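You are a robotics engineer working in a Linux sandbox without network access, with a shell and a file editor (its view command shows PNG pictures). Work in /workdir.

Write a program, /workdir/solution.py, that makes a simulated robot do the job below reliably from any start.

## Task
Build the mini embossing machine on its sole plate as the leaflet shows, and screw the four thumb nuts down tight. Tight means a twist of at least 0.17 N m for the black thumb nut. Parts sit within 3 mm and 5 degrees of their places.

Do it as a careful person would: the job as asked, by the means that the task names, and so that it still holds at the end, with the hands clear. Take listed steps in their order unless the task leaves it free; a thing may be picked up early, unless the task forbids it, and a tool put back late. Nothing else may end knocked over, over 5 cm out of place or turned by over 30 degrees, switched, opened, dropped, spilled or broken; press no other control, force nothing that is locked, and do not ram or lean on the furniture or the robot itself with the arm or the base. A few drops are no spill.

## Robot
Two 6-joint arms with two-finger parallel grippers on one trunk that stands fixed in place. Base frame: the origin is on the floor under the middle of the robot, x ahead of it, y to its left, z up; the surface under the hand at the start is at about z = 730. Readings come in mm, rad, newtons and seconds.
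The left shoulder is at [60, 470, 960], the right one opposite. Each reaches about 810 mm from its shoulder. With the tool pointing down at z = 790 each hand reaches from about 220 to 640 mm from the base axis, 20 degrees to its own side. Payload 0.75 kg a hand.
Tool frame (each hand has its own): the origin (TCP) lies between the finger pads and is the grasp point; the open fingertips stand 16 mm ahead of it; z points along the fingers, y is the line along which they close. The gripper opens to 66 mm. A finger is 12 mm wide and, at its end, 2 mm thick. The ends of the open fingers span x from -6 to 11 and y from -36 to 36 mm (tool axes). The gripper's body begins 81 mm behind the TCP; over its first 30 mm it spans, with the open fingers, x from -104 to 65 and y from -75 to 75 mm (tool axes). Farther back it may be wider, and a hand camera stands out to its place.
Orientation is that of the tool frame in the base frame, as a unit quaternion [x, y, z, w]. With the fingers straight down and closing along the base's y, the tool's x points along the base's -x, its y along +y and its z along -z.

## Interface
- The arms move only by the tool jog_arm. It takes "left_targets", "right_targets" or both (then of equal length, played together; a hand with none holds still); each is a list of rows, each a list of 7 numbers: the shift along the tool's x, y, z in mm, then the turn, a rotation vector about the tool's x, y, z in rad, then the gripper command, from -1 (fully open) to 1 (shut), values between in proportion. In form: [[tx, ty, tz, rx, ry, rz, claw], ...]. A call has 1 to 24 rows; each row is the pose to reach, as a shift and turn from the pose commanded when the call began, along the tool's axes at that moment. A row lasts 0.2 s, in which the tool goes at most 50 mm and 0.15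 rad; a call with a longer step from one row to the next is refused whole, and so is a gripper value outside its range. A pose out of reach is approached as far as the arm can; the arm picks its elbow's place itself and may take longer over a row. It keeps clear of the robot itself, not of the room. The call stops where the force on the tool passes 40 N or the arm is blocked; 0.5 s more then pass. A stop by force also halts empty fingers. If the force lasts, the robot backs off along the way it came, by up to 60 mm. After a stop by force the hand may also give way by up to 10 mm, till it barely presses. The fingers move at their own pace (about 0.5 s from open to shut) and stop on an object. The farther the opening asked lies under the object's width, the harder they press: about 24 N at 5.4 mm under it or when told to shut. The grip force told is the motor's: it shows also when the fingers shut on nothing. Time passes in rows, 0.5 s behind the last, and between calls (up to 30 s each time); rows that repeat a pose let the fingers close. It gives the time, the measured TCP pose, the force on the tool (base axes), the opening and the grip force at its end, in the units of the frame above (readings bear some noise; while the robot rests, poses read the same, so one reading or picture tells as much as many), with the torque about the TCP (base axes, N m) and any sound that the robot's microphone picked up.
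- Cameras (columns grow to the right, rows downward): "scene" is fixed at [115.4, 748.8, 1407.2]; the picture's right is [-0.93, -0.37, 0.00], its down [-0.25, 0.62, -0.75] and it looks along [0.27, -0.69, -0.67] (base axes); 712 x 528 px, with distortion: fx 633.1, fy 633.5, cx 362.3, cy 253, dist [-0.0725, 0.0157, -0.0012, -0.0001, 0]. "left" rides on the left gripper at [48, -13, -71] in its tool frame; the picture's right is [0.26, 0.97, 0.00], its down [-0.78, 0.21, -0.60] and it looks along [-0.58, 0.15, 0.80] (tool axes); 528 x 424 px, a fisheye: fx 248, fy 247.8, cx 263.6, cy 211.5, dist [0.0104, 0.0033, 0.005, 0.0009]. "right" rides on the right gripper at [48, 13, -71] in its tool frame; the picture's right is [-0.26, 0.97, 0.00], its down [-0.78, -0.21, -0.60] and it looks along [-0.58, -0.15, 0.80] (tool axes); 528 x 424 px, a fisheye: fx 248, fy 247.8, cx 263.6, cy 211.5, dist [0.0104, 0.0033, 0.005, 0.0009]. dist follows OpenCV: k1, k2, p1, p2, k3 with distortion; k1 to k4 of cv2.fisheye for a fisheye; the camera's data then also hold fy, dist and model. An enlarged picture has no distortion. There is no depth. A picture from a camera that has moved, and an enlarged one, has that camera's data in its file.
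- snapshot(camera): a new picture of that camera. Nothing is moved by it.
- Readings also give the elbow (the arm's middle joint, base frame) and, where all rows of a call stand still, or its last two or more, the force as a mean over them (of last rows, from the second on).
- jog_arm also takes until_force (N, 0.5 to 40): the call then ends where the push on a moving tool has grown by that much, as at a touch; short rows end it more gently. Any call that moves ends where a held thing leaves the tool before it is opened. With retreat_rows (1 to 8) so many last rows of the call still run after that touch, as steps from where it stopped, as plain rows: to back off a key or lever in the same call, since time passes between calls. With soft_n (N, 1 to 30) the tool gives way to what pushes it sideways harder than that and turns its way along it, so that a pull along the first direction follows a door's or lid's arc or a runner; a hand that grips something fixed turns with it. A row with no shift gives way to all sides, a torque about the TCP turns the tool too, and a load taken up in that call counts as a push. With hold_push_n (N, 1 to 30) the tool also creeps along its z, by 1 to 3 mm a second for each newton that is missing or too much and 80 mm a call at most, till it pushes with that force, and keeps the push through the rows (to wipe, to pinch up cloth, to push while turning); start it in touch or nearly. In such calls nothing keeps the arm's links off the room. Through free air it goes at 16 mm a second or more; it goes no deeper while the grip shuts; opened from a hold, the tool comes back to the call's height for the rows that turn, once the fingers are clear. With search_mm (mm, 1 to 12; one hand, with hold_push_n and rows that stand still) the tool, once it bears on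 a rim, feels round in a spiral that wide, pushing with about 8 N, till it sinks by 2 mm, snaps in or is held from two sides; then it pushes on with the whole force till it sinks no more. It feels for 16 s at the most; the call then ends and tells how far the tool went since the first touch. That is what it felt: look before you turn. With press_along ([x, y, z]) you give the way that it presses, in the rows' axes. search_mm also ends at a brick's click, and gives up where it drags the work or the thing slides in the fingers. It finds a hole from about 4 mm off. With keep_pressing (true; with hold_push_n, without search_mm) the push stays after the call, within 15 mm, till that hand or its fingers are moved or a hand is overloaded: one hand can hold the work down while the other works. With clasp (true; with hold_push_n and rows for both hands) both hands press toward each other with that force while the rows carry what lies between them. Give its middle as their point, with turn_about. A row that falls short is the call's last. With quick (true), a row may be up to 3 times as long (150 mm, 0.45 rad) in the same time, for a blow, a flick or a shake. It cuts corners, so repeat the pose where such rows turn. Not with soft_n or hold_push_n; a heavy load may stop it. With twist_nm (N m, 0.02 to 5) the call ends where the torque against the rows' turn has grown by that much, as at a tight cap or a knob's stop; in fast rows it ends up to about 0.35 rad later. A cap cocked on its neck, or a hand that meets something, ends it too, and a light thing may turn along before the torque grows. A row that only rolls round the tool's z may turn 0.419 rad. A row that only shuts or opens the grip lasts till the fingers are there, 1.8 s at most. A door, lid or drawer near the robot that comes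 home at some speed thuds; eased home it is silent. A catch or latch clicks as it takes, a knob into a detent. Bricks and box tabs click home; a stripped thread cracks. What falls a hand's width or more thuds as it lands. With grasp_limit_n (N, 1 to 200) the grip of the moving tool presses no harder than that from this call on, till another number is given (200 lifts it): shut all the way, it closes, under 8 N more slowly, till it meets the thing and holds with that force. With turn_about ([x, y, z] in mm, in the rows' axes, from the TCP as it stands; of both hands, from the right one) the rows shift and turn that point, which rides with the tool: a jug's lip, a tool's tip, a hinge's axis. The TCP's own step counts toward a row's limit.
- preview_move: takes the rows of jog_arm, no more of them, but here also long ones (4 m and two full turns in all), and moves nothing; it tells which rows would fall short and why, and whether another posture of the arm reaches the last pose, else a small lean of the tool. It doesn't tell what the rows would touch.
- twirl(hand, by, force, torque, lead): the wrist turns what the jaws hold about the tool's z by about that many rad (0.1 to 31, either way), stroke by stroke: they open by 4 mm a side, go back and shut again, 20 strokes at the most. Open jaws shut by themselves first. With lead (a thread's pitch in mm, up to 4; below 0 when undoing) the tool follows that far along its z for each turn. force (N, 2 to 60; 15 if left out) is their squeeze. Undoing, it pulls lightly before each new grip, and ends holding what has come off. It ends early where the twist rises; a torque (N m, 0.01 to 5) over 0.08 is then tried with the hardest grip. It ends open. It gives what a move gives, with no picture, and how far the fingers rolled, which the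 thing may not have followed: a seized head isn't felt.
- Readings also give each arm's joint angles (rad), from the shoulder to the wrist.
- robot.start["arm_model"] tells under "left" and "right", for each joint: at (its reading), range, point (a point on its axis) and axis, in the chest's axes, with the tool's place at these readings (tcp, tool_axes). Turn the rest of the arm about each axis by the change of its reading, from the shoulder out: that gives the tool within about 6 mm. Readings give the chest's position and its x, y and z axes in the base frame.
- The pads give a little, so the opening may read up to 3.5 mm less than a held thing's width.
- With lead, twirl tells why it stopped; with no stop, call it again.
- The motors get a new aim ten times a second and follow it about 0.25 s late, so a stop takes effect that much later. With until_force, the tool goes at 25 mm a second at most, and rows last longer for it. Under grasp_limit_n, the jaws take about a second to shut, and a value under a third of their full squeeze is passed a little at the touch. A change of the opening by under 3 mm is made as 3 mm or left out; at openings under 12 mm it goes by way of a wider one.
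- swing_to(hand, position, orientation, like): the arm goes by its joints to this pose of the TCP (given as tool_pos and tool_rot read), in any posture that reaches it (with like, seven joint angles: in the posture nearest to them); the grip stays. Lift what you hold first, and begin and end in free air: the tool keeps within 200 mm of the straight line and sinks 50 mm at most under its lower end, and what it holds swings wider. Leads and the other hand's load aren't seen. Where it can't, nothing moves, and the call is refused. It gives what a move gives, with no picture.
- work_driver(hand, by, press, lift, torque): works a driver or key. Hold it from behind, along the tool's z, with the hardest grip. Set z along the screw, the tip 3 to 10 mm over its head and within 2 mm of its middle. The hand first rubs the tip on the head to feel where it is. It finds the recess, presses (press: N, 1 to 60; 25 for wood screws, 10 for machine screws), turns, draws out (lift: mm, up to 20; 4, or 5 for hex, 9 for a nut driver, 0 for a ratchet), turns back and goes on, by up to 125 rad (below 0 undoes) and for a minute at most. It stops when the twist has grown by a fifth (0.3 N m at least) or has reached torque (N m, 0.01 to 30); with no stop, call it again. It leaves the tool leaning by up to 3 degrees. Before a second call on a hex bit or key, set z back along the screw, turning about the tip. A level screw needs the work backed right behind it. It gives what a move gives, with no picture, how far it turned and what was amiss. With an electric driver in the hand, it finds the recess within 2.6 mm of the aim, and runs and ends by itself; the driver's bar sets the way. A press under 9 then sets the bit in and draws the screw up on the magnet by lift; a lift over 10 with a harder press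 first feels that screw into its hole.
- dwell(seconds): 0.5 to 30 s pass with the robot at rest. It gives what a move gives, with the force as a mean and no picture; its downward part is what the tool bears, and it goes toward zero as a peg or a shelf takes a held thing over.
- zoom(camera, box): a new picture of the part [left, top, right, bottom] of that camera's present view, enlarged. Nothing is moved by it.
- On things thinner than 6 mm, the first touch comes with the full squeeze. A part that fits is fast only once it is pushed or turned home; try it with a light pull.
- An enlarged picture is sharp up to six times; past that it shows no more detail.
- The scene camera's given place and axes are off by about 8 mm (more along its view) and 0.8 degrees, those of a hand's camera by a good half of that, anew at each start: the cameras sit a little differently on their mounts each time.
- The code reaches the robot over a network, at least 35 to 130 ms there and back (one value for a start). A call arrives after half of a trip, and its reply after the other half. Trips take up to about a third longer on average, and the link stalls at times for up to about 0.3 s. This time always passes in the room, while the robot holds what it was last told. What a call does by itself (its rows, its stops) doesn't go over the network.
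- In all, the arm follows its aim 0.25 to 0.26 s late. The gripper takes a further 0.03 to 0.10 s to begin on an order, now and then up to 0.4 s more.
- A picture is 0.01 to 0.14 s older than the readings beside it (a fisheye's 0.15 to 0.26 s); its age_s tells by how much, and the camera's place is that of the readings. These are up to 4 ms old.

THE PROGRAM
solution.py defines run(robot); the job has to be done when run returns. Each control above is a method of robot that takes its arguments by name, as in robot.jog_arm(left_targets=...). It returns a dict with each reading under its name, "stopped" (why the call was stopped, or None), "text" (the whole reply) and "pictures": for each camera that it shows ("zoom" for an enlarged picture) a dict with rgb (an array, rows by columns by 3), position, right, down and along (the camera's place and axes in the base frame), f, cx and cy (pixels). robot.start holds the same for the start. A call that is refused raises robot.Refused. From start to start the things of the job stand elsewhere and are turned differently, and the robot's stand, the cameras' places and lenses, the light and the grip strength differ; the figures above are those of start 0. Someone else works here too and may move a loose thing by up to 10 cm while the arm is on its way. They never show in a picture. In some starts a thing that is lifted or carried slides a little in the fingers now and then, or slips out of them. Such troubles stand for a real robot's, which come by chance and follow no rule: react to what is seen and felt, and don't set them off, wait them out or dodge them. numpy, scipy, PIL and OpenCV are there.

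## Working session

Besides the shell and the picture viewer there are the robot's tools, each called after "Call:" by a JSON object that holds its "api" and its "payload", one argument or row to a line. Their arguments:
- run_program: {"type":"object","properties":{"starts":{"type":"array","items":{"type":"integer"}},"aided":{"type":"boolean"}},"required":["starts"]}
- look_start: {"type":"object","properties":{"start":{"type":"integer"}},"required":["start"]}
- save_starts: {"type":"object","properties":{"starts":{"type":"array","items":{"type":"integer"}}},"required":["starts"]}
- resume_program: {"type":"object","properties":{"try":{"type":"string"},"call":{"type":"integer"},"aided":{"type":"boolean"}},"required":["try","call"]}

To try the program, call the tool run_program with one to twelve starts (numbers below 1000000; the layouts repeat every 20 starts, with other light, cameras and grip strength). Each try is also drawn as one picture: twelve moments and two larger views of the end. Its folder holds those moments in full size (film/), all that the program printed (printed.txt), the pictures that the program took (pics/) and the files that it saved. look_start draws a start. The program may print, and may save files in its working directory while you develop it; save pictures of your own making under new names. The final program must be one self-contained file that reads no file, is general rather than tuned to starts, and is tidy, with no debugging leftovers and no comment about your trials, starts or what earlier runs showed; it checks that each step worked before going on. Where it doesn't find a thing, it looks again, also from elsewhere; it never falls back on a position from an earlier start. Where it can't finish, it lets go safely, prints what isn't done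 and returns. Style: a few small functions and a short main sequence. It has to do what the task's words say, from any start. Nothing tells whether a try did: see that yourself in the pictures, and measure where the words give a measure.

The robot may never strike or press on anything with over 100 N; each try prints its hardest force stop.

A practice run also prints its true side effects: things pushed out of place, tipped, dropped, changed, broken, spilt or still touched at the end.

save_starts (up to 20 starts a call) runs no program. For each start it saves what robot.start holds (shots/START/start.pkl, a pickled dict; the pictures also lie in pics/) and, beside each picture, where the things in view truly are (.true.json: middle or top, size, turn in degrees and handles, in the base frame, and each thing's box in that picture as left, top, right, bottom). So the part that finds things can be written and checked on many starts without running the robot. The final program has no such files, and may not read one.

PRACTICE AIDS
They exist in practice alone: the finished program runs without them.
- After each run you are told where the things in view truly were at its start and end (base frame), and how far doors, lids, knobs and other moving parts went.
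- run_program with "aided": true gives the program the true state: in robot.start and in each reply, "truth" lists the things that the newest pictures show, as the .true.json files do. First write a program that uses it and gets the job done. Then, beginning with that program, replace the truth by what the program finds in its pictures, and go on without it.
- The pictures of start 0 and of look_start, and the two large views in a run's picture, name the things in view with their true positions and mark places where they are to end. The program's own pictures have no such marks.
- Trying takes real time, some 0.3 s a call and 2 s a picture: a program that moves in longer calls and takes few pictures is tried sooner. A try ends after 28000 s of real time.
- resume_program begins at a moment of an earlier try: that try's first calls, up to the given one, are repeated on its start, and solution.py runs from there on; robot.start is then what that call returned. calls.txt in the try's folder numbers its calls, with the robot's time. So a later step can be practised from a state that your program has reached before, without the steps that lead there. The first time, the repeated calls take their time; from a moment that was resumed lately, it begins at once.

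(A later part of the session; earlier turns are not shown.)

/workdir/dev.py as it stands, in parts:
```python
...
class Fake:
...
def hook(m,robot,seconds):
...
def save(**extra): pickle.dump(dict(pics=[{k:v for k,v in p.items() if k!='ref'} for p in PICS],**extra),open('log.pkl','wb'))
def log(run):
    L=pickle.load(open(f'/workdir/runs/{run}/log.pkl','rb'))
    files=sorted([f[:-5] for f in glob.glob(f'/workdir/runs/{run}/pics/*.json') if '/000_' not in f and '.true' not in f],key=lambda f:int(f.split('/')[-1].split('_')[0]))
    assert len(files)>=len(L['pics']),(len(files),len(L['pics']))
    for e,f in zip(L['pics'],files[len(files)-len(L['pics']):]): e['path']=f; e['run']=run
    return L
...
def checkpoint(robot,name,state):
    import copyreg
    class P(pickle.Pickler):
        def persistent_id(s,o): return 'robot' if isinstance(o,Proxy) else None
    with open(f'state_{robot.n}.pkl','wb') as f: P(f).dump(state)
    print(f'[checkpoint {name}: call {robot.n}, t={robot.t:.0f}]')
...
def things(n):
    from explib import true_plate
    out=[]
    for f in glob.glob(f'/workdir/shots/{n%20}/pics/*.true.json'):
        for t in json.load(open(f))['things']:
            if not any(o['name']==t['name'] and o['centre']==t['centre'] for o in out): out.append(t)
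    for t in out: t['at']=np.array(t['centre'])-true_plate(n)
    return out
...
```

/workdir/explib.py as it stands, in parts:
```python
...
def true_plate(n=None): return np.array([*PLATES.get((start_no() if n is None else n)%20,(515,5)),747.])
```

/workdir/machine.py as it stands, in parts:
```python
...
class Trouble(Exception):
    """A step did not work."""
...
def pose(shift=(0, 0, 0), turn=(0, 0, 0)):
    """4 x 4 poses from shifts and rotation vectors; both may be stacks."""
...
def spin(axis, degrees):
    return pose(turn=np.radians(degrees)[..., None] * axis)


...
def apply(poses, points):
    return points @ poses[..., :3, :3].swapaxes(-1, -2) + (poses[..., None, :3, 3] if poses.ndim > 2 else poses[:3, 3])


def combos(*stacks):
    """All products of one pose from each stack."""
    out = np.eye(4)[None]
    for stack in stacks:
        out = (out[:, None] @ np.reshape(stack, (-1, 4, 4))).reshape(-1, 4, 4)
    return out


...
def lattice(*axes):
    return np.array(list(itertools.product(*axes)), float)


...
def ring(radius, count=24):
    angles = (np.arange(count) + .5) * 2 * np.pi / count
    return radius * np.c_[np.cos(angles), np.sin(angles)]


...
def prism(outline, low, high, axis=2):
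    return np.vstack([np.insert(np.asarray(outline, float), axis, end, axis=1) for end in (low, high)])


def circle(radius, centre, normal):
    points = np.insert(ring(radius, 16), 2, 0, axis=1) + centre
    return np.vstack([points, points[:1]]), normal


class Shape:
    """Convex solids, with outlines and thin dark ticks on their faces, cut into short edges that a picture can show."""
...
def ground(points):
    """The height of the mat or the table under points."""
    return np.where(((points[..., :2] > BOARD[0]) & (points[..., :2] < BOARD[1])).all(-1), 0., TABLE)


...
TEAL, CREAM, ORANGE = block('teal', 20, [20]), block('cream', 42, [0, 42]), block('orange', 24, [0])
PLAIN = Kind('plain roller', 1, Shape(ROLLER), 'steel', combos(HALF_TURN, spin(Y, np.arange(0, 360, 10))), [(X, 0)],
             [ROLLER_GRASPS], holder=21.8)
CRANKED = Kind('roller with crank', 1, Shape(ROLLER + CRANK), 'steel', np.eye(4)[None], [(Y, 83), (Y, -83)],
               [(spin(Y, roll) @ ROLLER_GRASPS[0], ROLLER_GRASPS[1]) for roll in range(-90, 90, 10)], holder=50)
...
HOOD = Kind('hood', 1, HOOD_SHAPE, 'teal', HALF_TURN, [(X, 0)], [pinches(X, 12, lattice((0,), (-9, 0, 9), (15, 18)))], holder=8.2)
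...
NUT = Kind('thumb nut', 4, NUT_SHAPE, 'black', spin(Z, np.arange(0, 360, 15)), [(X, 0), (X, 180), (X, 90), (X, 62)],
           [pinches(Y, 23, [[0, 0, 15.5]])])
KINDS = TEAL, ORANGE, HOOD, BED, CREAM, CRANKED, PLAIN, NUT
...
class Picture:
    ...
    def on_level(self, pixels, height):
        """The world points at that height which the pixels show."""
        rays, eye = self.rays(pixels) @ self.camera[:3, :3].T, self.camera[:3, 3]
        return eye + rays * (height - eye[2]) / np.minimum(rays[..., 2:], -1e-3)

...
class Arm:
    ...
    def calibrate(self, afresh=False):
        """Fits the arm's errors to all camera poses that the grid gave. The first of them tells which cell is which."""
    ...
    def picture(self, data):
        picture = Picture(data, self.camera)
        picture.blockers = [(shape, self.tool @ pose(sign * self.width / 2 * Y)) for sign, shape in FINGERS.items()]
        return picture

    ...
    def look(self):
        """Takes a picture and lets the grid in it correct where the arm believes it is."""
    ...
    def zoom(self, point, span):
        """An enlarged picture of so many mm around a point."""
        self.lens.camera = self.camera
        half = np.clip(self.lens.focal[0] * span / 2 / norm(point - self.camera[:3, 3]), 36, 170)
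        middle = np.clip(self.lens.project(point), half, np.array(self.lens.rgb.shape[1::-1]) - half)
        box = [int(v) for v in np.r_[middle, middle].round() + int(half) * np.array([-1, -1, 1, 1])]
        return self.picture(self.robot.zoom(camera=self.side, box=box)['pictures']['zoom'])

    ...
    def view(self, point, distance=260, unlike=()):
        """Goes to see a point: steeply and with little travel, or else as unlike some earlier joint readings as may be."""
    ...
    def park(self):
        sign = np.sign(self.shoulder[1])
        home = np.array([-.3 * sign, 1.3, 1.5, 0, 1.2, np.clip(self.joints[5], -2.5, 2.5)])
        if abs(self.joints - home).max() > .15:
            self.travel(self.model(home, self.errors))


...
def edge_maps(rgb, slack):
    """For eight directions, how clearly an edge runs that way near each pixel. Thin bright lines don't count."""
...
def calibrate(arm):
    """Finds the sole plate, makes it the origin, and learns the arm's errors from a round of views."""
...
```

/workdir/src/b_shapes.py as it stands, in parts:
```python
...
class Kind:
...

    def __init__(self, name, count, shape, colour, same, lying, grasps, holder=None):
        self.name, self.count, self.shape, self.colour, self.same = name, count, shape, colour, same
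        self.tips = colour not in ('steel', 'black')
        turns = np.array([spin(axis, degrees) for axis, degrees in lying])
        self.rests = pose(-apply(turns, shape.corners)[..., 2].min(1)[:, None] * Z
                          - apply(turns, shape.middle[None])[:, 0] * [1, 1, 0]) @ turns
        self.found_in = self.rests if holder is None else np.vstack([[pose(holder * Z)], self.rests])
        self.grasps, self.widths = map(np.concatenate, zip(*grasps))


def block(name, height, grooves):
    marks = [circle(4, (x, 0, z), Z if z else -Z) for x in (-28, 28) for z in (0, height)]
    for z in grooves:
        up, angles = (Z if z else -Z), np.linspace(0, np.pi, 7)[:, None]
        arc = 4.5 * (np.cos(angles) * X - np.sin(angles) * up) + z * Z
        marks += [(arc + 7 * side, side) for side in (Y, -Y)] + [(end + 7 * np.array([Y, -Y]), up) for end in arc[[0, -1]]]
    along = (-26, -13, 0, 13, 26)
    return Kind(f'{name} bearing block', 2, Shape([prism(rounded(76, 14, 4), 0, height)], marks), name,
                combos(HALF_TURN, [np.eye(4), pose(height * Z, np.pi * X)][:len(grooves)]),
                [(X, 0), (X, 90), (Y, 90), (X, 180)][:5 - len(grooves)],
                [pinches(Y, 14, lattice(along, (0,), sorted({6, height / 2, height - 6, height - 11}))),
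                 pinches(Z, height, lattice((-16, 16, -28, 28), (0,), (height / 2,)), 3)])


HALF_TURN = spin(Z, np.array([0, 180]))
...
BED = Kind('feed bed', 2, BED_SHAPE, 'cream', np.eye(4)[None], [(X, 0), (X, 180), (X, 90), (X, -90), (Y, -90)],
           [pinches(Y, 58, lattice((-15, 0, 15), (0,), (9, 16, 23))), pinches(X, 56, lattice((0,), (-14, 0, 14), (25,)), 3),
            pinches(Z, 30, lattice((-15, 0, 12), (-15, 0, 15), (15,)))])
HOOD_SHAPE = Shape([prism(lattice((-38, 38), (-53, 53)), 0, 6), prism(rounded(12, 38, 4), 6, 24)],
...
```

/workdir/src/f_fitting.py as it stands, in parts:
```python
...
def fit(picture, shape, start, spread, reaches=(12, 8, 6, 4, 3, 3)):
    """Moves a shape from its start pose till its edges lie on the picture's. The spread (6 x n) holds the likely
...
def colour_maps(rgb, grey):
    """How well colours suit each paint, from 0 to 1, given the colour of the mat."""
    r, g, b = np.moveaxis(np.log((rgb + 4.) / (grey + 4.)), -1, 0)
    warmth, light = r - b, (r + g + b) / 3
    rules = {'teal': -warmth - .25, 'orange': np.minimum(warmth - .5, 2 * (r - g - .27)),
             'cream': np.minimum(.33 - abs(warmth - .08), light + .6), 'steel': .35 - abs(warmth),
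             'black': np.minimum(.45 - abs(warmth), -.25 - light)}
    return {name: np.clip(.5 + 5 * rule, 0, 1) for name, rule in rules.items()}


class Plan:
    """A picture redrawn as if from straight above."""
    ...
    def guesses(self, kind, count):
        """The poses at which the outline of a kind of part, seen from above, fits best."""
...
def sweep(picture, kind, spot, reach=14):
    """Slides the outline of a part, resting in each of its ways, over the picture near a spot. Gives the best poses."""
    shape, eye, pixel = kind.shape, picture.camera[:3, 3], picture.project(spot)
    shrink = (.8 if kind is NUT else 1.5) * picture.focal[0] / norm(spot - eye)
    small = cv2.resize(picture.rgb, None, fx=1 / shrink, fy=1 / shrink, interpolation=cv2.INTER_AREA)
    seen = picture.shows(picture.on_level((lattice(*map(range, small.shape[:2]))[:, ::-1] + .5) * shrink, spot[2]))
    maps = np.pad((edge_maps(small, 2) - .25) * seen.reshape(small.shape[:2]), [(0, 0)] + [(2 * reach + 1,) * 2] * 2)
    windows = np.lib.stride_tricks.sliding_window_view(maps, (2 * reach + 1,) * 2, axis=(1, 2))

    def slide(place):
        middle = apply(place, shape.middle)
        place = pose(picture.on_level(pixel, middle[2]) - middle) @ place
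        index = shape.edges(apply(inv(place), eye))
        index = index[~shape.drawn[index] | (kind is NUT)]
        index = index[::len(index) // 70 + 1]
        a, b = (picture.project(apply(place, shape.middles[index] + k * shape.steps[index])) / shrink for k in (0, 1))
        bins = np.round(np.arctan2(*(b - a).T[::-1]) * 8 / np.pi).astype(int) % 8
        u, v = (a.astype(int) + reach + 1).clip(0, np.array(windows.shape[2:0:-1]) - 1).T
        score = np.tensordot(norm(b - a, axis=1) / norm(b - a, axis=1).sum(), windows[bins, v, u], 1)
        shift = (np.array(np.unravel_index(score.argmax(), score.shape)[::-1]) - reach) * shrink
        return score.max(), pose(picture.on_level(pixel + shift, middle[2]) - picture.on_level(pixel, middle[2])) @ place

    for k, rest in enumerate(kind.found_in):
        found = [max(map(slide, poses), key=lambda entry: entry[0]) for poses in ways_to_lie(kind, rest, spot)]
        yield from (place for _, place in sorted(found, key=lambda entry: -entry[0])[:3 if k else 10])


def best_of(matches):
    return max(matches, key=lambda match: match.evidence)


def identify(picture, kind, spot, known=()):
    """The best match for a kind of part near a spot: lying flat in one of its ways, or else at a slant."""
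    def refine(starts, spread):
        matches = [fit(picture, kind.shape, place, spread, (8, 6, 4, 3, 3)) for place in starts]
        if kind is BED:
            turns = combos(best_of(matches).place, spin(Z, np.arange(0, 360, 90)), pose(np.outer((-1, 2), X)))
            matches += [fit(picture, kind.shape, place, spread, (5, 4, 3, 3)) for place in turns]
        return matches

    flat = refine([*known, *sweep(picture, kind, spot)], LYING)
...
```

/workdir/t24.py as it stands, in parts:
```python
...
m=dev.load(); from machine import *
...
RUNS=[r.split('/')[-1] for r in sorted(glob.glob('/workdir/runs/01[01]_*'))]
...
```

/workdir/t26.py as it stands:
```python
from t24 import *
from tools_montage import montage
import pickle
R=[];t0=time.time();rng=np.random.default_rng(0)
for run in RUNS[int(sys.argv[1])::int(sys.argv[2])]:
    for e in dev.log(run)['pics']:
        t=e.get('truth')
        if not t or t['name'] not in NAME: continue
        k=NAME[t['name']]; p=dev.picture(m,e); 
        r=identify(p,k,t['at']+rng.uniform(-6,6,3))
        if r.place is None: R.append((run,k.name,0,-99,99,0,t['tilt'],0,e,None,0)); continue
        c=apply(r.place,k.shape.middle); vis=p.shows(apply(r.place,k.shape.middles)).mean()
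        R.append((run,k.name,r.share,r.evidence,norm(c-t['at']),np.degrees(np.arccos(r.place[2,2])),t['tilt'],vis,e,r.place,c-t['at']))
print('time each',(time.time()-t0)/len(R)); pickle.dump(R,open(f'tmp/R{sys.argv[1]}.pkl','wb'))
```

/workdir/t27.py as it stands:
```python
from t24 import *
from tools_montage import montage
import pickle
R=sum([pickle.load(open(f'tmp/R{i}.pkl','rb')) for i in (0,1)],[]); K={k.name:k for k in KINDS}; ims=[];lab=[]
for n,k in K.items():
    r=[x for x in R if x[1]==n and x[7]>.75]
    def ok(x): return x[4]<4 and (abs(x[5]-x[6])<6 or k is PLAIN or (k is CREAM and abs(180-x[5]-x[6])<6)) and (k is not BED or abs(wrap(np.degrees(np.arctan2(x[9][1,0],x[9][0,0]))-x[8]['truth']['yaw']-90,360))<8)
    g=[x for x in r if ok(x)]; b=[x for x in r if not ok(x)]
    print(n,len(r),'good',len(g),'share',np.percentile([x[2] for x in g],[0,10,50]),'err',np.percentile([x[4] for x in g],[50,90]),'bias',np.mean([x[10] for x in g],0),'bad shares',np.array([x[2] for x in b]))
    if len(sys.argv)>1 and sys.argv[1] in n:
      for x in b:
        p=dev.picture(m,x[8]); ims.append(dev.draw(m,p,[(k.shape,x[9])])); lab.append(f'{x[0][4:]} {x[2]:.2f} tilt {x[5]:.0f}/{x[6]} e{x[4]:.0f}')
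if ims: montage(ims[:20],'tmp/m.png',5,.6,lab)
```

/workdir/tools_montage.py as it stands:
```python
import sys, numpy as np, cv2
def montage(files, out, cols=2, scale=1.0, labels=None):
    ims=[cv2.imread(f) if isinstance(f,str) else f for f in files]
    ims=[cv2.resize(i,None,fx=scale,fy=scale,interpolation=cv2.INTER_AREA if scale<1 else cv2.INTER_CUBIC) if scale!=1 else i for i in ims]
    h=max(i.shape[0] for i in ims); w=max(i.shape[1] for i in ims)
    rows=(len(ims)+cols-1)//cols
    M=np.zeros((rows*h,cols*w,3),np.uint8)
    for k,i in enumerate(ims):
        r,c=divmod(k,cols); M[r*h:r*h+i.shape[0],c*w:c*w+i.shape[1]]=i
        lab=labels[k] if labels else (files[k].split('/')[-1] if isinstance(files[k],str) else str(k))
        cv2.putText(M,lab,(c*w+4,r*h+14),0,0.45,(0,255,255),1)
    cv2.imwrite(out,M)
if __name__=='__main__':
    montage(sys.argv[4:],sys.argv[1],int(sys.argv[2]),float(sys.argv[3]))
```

View /workdir/tmp/m.png

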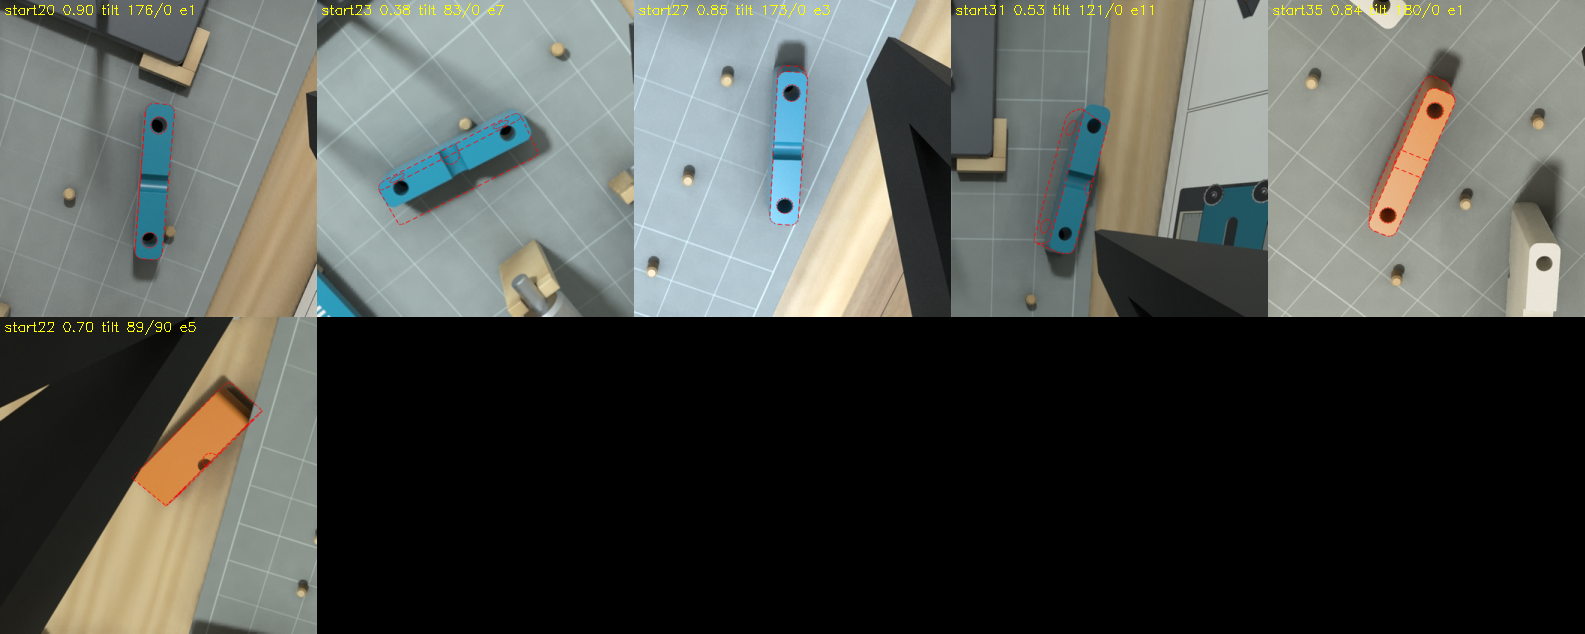

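```bash
cd /workdir && export OPENBLAS_NUM_THREADS=1 && python3 - <<'E'
s=open('src/f_fitting.py').read()
s=s.replace("""        if kind is BED:
            turns = combos(best_of(matches).place, spin(Z, np.arange(0, 360, 90)), pose(np.outer((-1, 2), X)))
            matches += [fit(picture, kind.shape, place, spread, (5, 4, 3, 3)) for place in turns]
        return matches
""","""        return matches + [fit(picture, kind.shape, best_of(matches).place @ twin, spread, (5, 4, 3, 3)) for twin in kind.twins]
""")
s=s.replace("""    maps = np.pad((edge_maps(small, 2) - .25) * seen""","""    painted = cv2.dilate(colour_maps(small, picture.grey)[kind.colour], np.ones((3, 3)))
    maps = np.pad((edge_maps(small, 2) * (.3 + .7 * painted) - .25) * seen""")
open('src/f_fitting.py','w').write(s)
s=open('src/b_shapes.py').read()
s=s.replace("grasps, holder=None):","grasps, holder=None, twins=()):")
s=s.replace("        self.tips = colour not in ('steel', 'black')\n","        self.tips, self.twins = colour not in ('steel', 'black'), twins\n")
s=s.replace("""    along = (-26, -13, 0, 13, 26)
""","""    along, flips = (-26, -13, 0, 13, 26), [np.eye(4), pose(height * Z, np.pi * X)]
""")
s=s.replace("combos(HALF_TURN, [np.eye(4), pose(height * Z, np.pi * X)][:len(grooves)])","combos(HALF_TURN, flips[:len(grooves)])")
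s=s.replace("(height / 2,)), 3)])","(height / 2,)), 3)], twins=flips)")
s=s.replace("(-15, 0, 15), (15,)))])","(-15, 0, 15), (15,)))],\n           twins=combos(spin(Z, np.arange(0, 360, 90)), pose(np.outer((-1, 2), X))))")
open('src/b_shapes.py','w').write(s)
E
(python3 t26.py 0 2 & sleep 3; python3 t26.py 1 2; wait); python3 t27.py block
```

```text
time each 0.32991427122944533
time each 0.34535603284835814
teal bearing block 38 good 37 share [0.44 0.86 0.9 ] err [0.94 1.94] bias [ 0.15 -0.21 -0.18] bad shares [0.53]
orange bearing block 41 good 41 share [0.53 0.8  0.93] err [0.81 1.39] bias [-0.07  0.26  0.17] bad shares []
hood 24 good 24 share [0.63 0.69 0.91] err [1.6  3.46] bias [ 0.87  0.24 -1.66] bad shares []
feed bed 39 good 38 share [0.7  0.72 0.88] err [0.87 1.86] bias [-0.07  0.09  0.14] bad shares [0.63]
cream bearing block 42 good 42 share [0.73 0.77 0.88] err [1.06 1.72] bias [-0.4   0.35  0.37] bad shares []
roller with crank 38 good 38 share [0.5  0.65 0.78] err [1.33 2.02] bias [ 0.78 -0.84  0.6 ] bad shares []
plain roller 26 good 26 share [0.55 0.69 0.77] err [0.94 1.36] bias [ 0.36 -0.65 -0.22] bad shares []
thumb nut 91 good 91 share [0.68 0.81 0.88] err [1.51 2.64] bias [ 1.32 -0.24  0.44] bad shares []
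```

```bash
cd /workdir && export OPENBLAS_NUM_THREADS=1 && cat > src/g_bench.py <<'E'


# ---------------------------------------------------------------- what stands where

SURE, LIKELY = .68, .52
VIEWS = (-90, 90), (60, 110), (50, 330), (-100, 340)
MORE_VIEWS = (-20, 220), (-20, 440), (-170, 220), (0, 0), (110, 220), (-180, 30), (-150, 480), (80, 480), (-20, 580)
BOARD_RIM = Shape([prism(lattice(*BOARD.T), -1, 0)]).middles


class Part:
    def __init__(self, kind, place, share=1., evidence=0.):
        self.kind, self.place, self.share, self.evidence = kind, place, share, evidence
        self.middle, self.skin = apply(place, kind.shape.middle), apply(place, kind.shape.skin)
        self.cells = set(map(tuple, np.round(self.skin[:, :2] / 5)))

    def overlaps(self, other):
        return len(self.cells & other.cells) > .4 * min(len(self.cells), len(other.cells))


def cradle(part):
    """Points on the wooden cradle of a roller that lies in one."""
    height = part.place[2, 3]
    if part.kind.colour != 'steel' or height < 18:
        return np.zeros((0, 3))
    across = np.cross(part.place[:3, 1], Z)
    points = lattice(range(-18, 19, 4), (-47, -42, -37, 37, 42, 47), np.arange(height + 6, 0, -5))
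    return points @ [across, part.place[:3, 1], Z] + part.place[:3, 3] * [1, 1, 0]


def find_pegs(plan):
    """Points on the small wooden pegs that stand on the mat."""
    wood = (plan.colours['wood'] > .5) & plan.seen
    _, _, stats, centres = cv2.connectedComponentsWithStats(wood.astype(np.uint8))
    spots = np.insert(centres[(stats[:, cv2.CC_STAT_AREA] > 3) & (stats[:, 2:4].max(1) < 10)] * plan.step + plan.corner, 2, 0, axis=1)
    spots += (plan.eye - spots) * 5 / plan.eye[2]
    spots = spots[(ground(spots + 6) == 0) & (ground(spots - 6) == 0) & (norm(spots - plan.eye, axis=1) < 1.35 * plan.eye[2])]
    return (spots[:, None] * [1, 1, 0] + prism(ring(3, 6), 3, 7)).reshape(-1, 3)


class Bench:
    """The arms, the loose parts, the parts that are built in, and what else is in the way."""

    def __init__(self, robot):
        self.arms = Arm(robot, 'left'), Arm(robot, 'right')
        self.loose, self.built, self.pegs, self.cradles = [], [], np.zeros((0, 3)), {}

    def use(self, arm):
        """Makes room for an arm."""
        self.arms[arm is self.arms[0]].park()
        return arm

    def obstacles(self, without=None):
        parts = [part.skin for part in self.loose + self.built if part is not without]
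        return np.vstack([PLATE.skin, BOARD_RIM, self.pegs, *self.cradles.values(), *parts]).astype(np.float32)

    def close_up(self, arm, point, span=150):
        """An enlarged picture that knows what the machine hides in it."""
        picture = arm.zoom(point, span)
        if norm(point[:2]) < 180:
            picture.blockers += [(PLATE, np.eye(4)), *((part.kind.shape, part.place) for part in self.built)]
        return picture

    def note(self, part):
        """Keeps a sighting unless a better one lies in its place."""
        rivals = [other for other in self.loose if other.overlaps(part)]
        if part.share > LIKELY and all(other.evidence < part.evidence for other in rivals):
            self.loose = [other for other in self.loose if other not in rivals] + [part]
            if len(cradle(part)) and part.share > SURE:
                self.cradles[part.kind] = cradle(part)

    def missing(self, kind):
        return kind.count - sum(part.kind is kind and part.share > SURE for part in self.loose + self.built)

    def scan(self, spot, kinds=KINDS, unlike=False):
        """Looks down on a spot and notes the pegs and the parts of these kinds around it."""
        arm = self.use(self.arms[spot[1] < 0])
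        if not arm.view([*spot, 0], 270, unlike=[arm.joints] * unlike):
            return
        picture = arm.look()
        plan = Plan(picture, np.array([*spot, 0]), 190, 1.6)
        self.pegs = np.vstack([self.pegs, find_pegs(plan)])
        for kind in kinds:
            tried = [part.middle for part in self.loose if part.share > (.75 if part.kind is kind else .85)]
            for score, place in plan.guesses(kind, 5):
                middle = apply(place, kind.shape.middle)
                if score > .42 and (abs(middle[:2]) > (73, 56)).any() and all(norm((middle - other)[:2]) > 20 for other in tried):
                    tried.append(middle)
                    match = identify(self.close_up(arm, middle, 90 if kind is NUT else 170), kind, middle)
                    self.note(Part(kind, match.place, match.share, match.evidence))

    def find(self, kind, near):
        """The loose parts of a kind; while some are missing, it looks round, from near a point outward."""
        spots = [(x, sign * y) for x, y in VIEWS + MORE_VIEWS for sign in (1, -1)]
        for spot in [near[:2], *sorted(spots, key=lambda spot: norm(spot - near[:2]))]:
            if self.missing(kind) <= 0:
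                break
            self.scan(spot, [kind], unlike=True)
        found = sorted((part for part in self.loose if part.kind is kind), key=lambda part: -part.share)
        if not found:
            raise Trouble(f'no {kind.name} is to be seen')
        return found[:kind.count - sum(part.kind is kind for part in self.built)]

    def survey(self):
        for arm, sign in zip(self.arms, (1, -1)):
            calibrate(self.use(arm))
            for x, y in VIEWS:
                self.scan((x, sign * y))
E
python3 - <<'E'
s=open('src/f_fitting.py').read()
s=s.replace("""             'black': np.minimum(.45 - abs(warmth), -.25 - light)}""","""             'black': np.minimum(.45 - abs(warmth), -.25 - light), 'wood': np.minimum(warmth - .17, light + .8)}""")
open('src/f_fitting.py','w').write(s)
E
cat > t32.py <<'E'
from t24 import *
from tools_montage import montage
ims=[]
for run in RUNS[0:12:2]:
    L=dev.log(run); im=np.full((400,1000,3),255,np.uint8); cv2.rectangle(im,(130,65),(870,385),(0,0,0)); cv2.rectangle(im,(444,127),(556,273),(0,0,0))
    for k,e in enumerate([e for e in L['pics'] if e['tag']=='survey']):
        p=dev.picture(m,e); mid=p.on_level(p.centre-[0,55],0); pl=Plan(p,mid,190,1.6)
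        for q in find_pegs(pl).reshape(-1,12,3).mean(1): cv2.circle(im,(int(500-q[1]),int(200-q[0])),4,[(255,0,0),(0,160,0),(0,0,255),(200,0,200)][k%4],1)
    for t in dev.things(int(run.split('start')[1])): cv2.putText(im,t['name'][:2],(int(492-t['at'][1]),int(204-t['at'][0])),0,.5,(0,0,0))
    ims.append(im)
montage(ims,'tmp/m.png',2,.8,RUNS[0:12:2])
E
python3 t32.py
```

```text
(no output)
```

View /workdir/tmp/m.png

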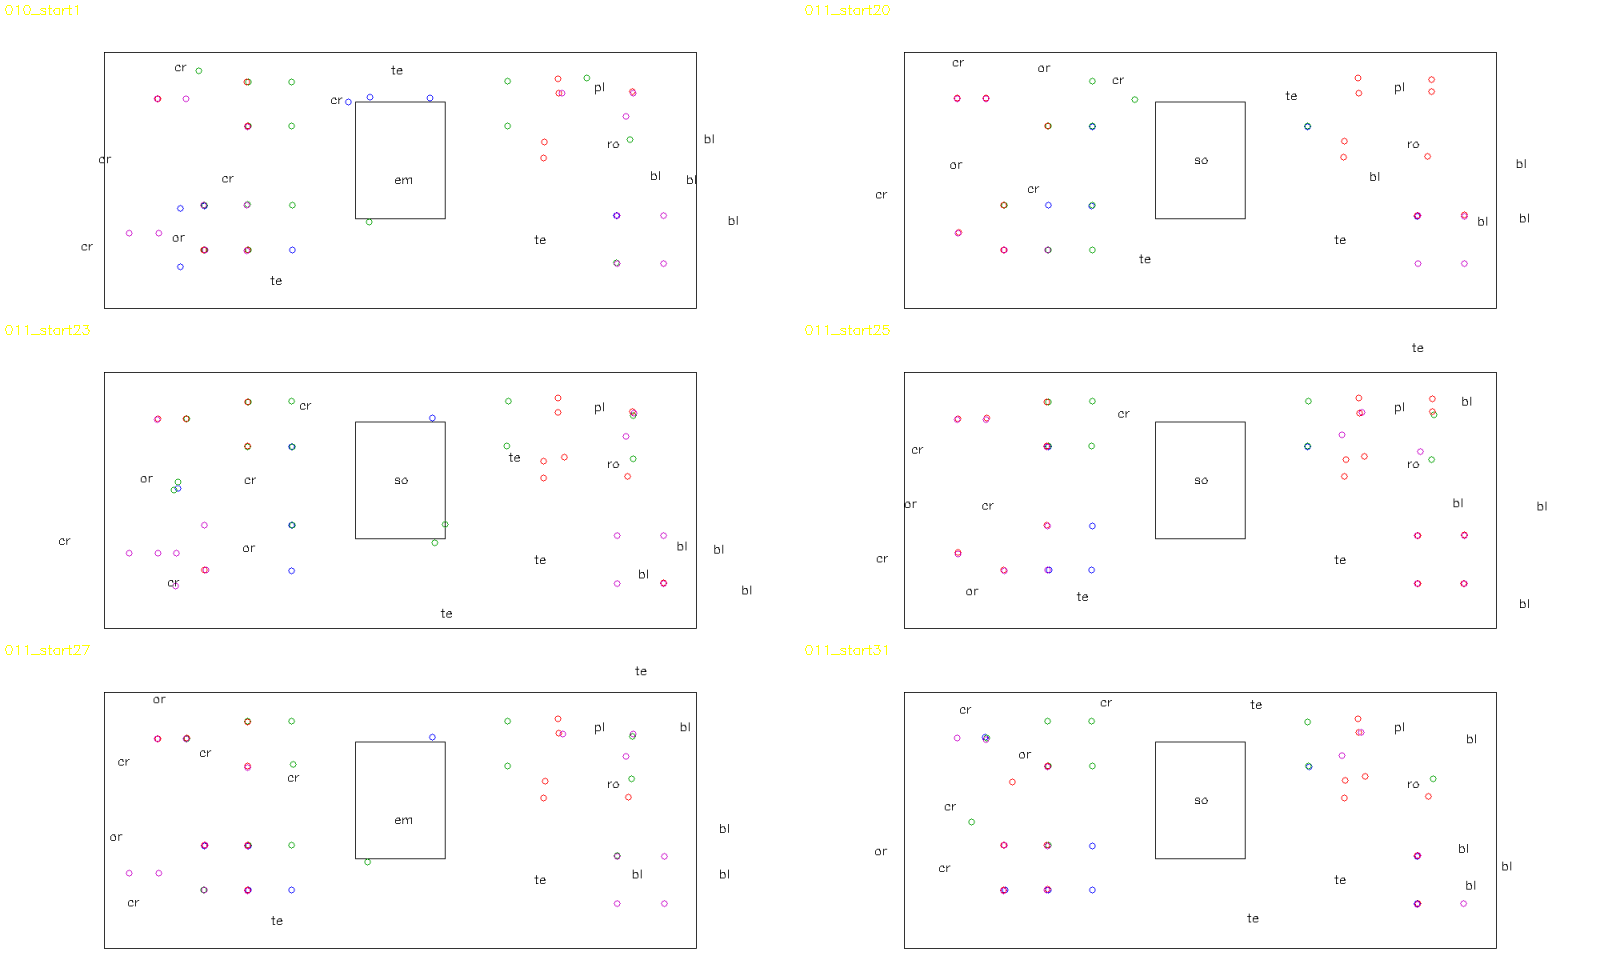

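```bash
cd /workdir && export OPENBLAS_NUM_THREADS=1 && cat > t33.py <<'E'
import dev,json,cv2,numpy as np
from explib import true_plate
from tools_montage import montage
ims=[];ns=(0,1,4,5,7,8,11,13,18)
def proj(d,P):
    R=np.array([d['right'],d['down'],d['along']]); L=(P-d['position'])@R.T
    return cv2.projectPoints(L,np.zeros(3),np.zeros(3),np.array([[d['f'],0,d['cx']],[0,d['fy'],d['cy']],[0,0,1]]),np.array(d['dist']))[0][:,0]
for n in ns:
    d=dev.Fake(n).start['pictures']['scene']; im=d['rgb'][:,:,::-1].copy(); P=true_plate(n)
    for quad,c in (([[135,370,0],[135,-370,0],[-185,-370,0],[-185,370,0]],(255,0,0)),([[165,200,-17],[165,-200,-17],[165+.35*280,-200,263],[165+.35*280,200,263]],(0,0,255))):
        cv2.polylines(im,[proj(d,np.array(quad,float)+P).astype(int)],True,c)
    ims.append(im)
montage(ims,'tmp/m.png',3,.75,[str(n) for n in ns])
E
python3 t33.py
```

```text
(no output)
```

View /workdir/tmp/m.png

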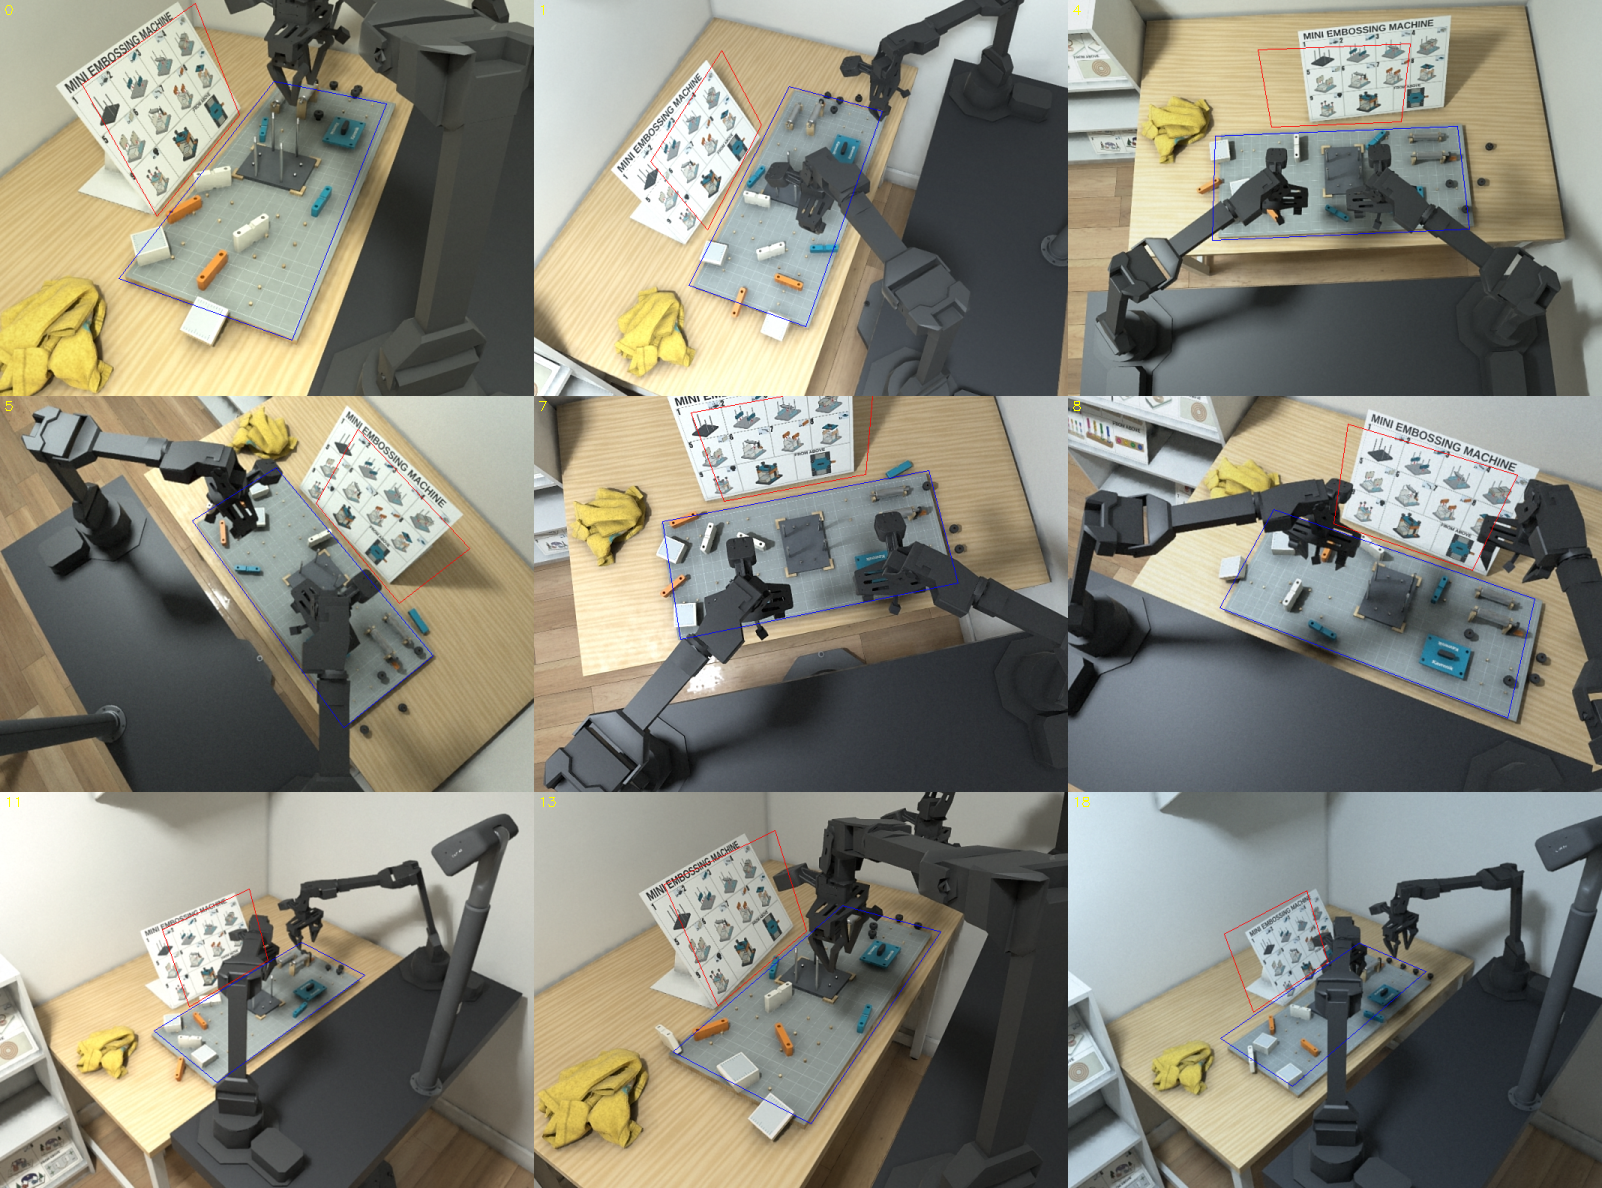

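```bash
cd /workdir && export OPENBLAS_NUM_THREADS=1 && cat > solution.py <<'E'
import sys,os; os.environ['OPENBLAS_NUM_THREADS']='1'; sys.path.insert(0,'/workdir')
import dev,machine as m,time
from machine import *
def run(robot):
    robot=dev.hook(m,robot,1200); t0=time.time()
    try:
        b=Bench(robot); b.survey(); print('missing',[b.missing(k) for k in KINDS],'t',round(robot.t))
        for k in KINDS: b.find(k,np.array([0,-300 if k in(NUT,PLAIN,CRANKED,HOOD,TEAL) else 300]))
        dev.checkpoint(robot,'surveyed',b); print('missing',[b.missing(k) for k in KINDS])
    finally:
        dev.save(); print('real',round(time.time()-t0),'cpu',round(time.process_time()))
E
python3 dev.py
```

```text
(no output)
```

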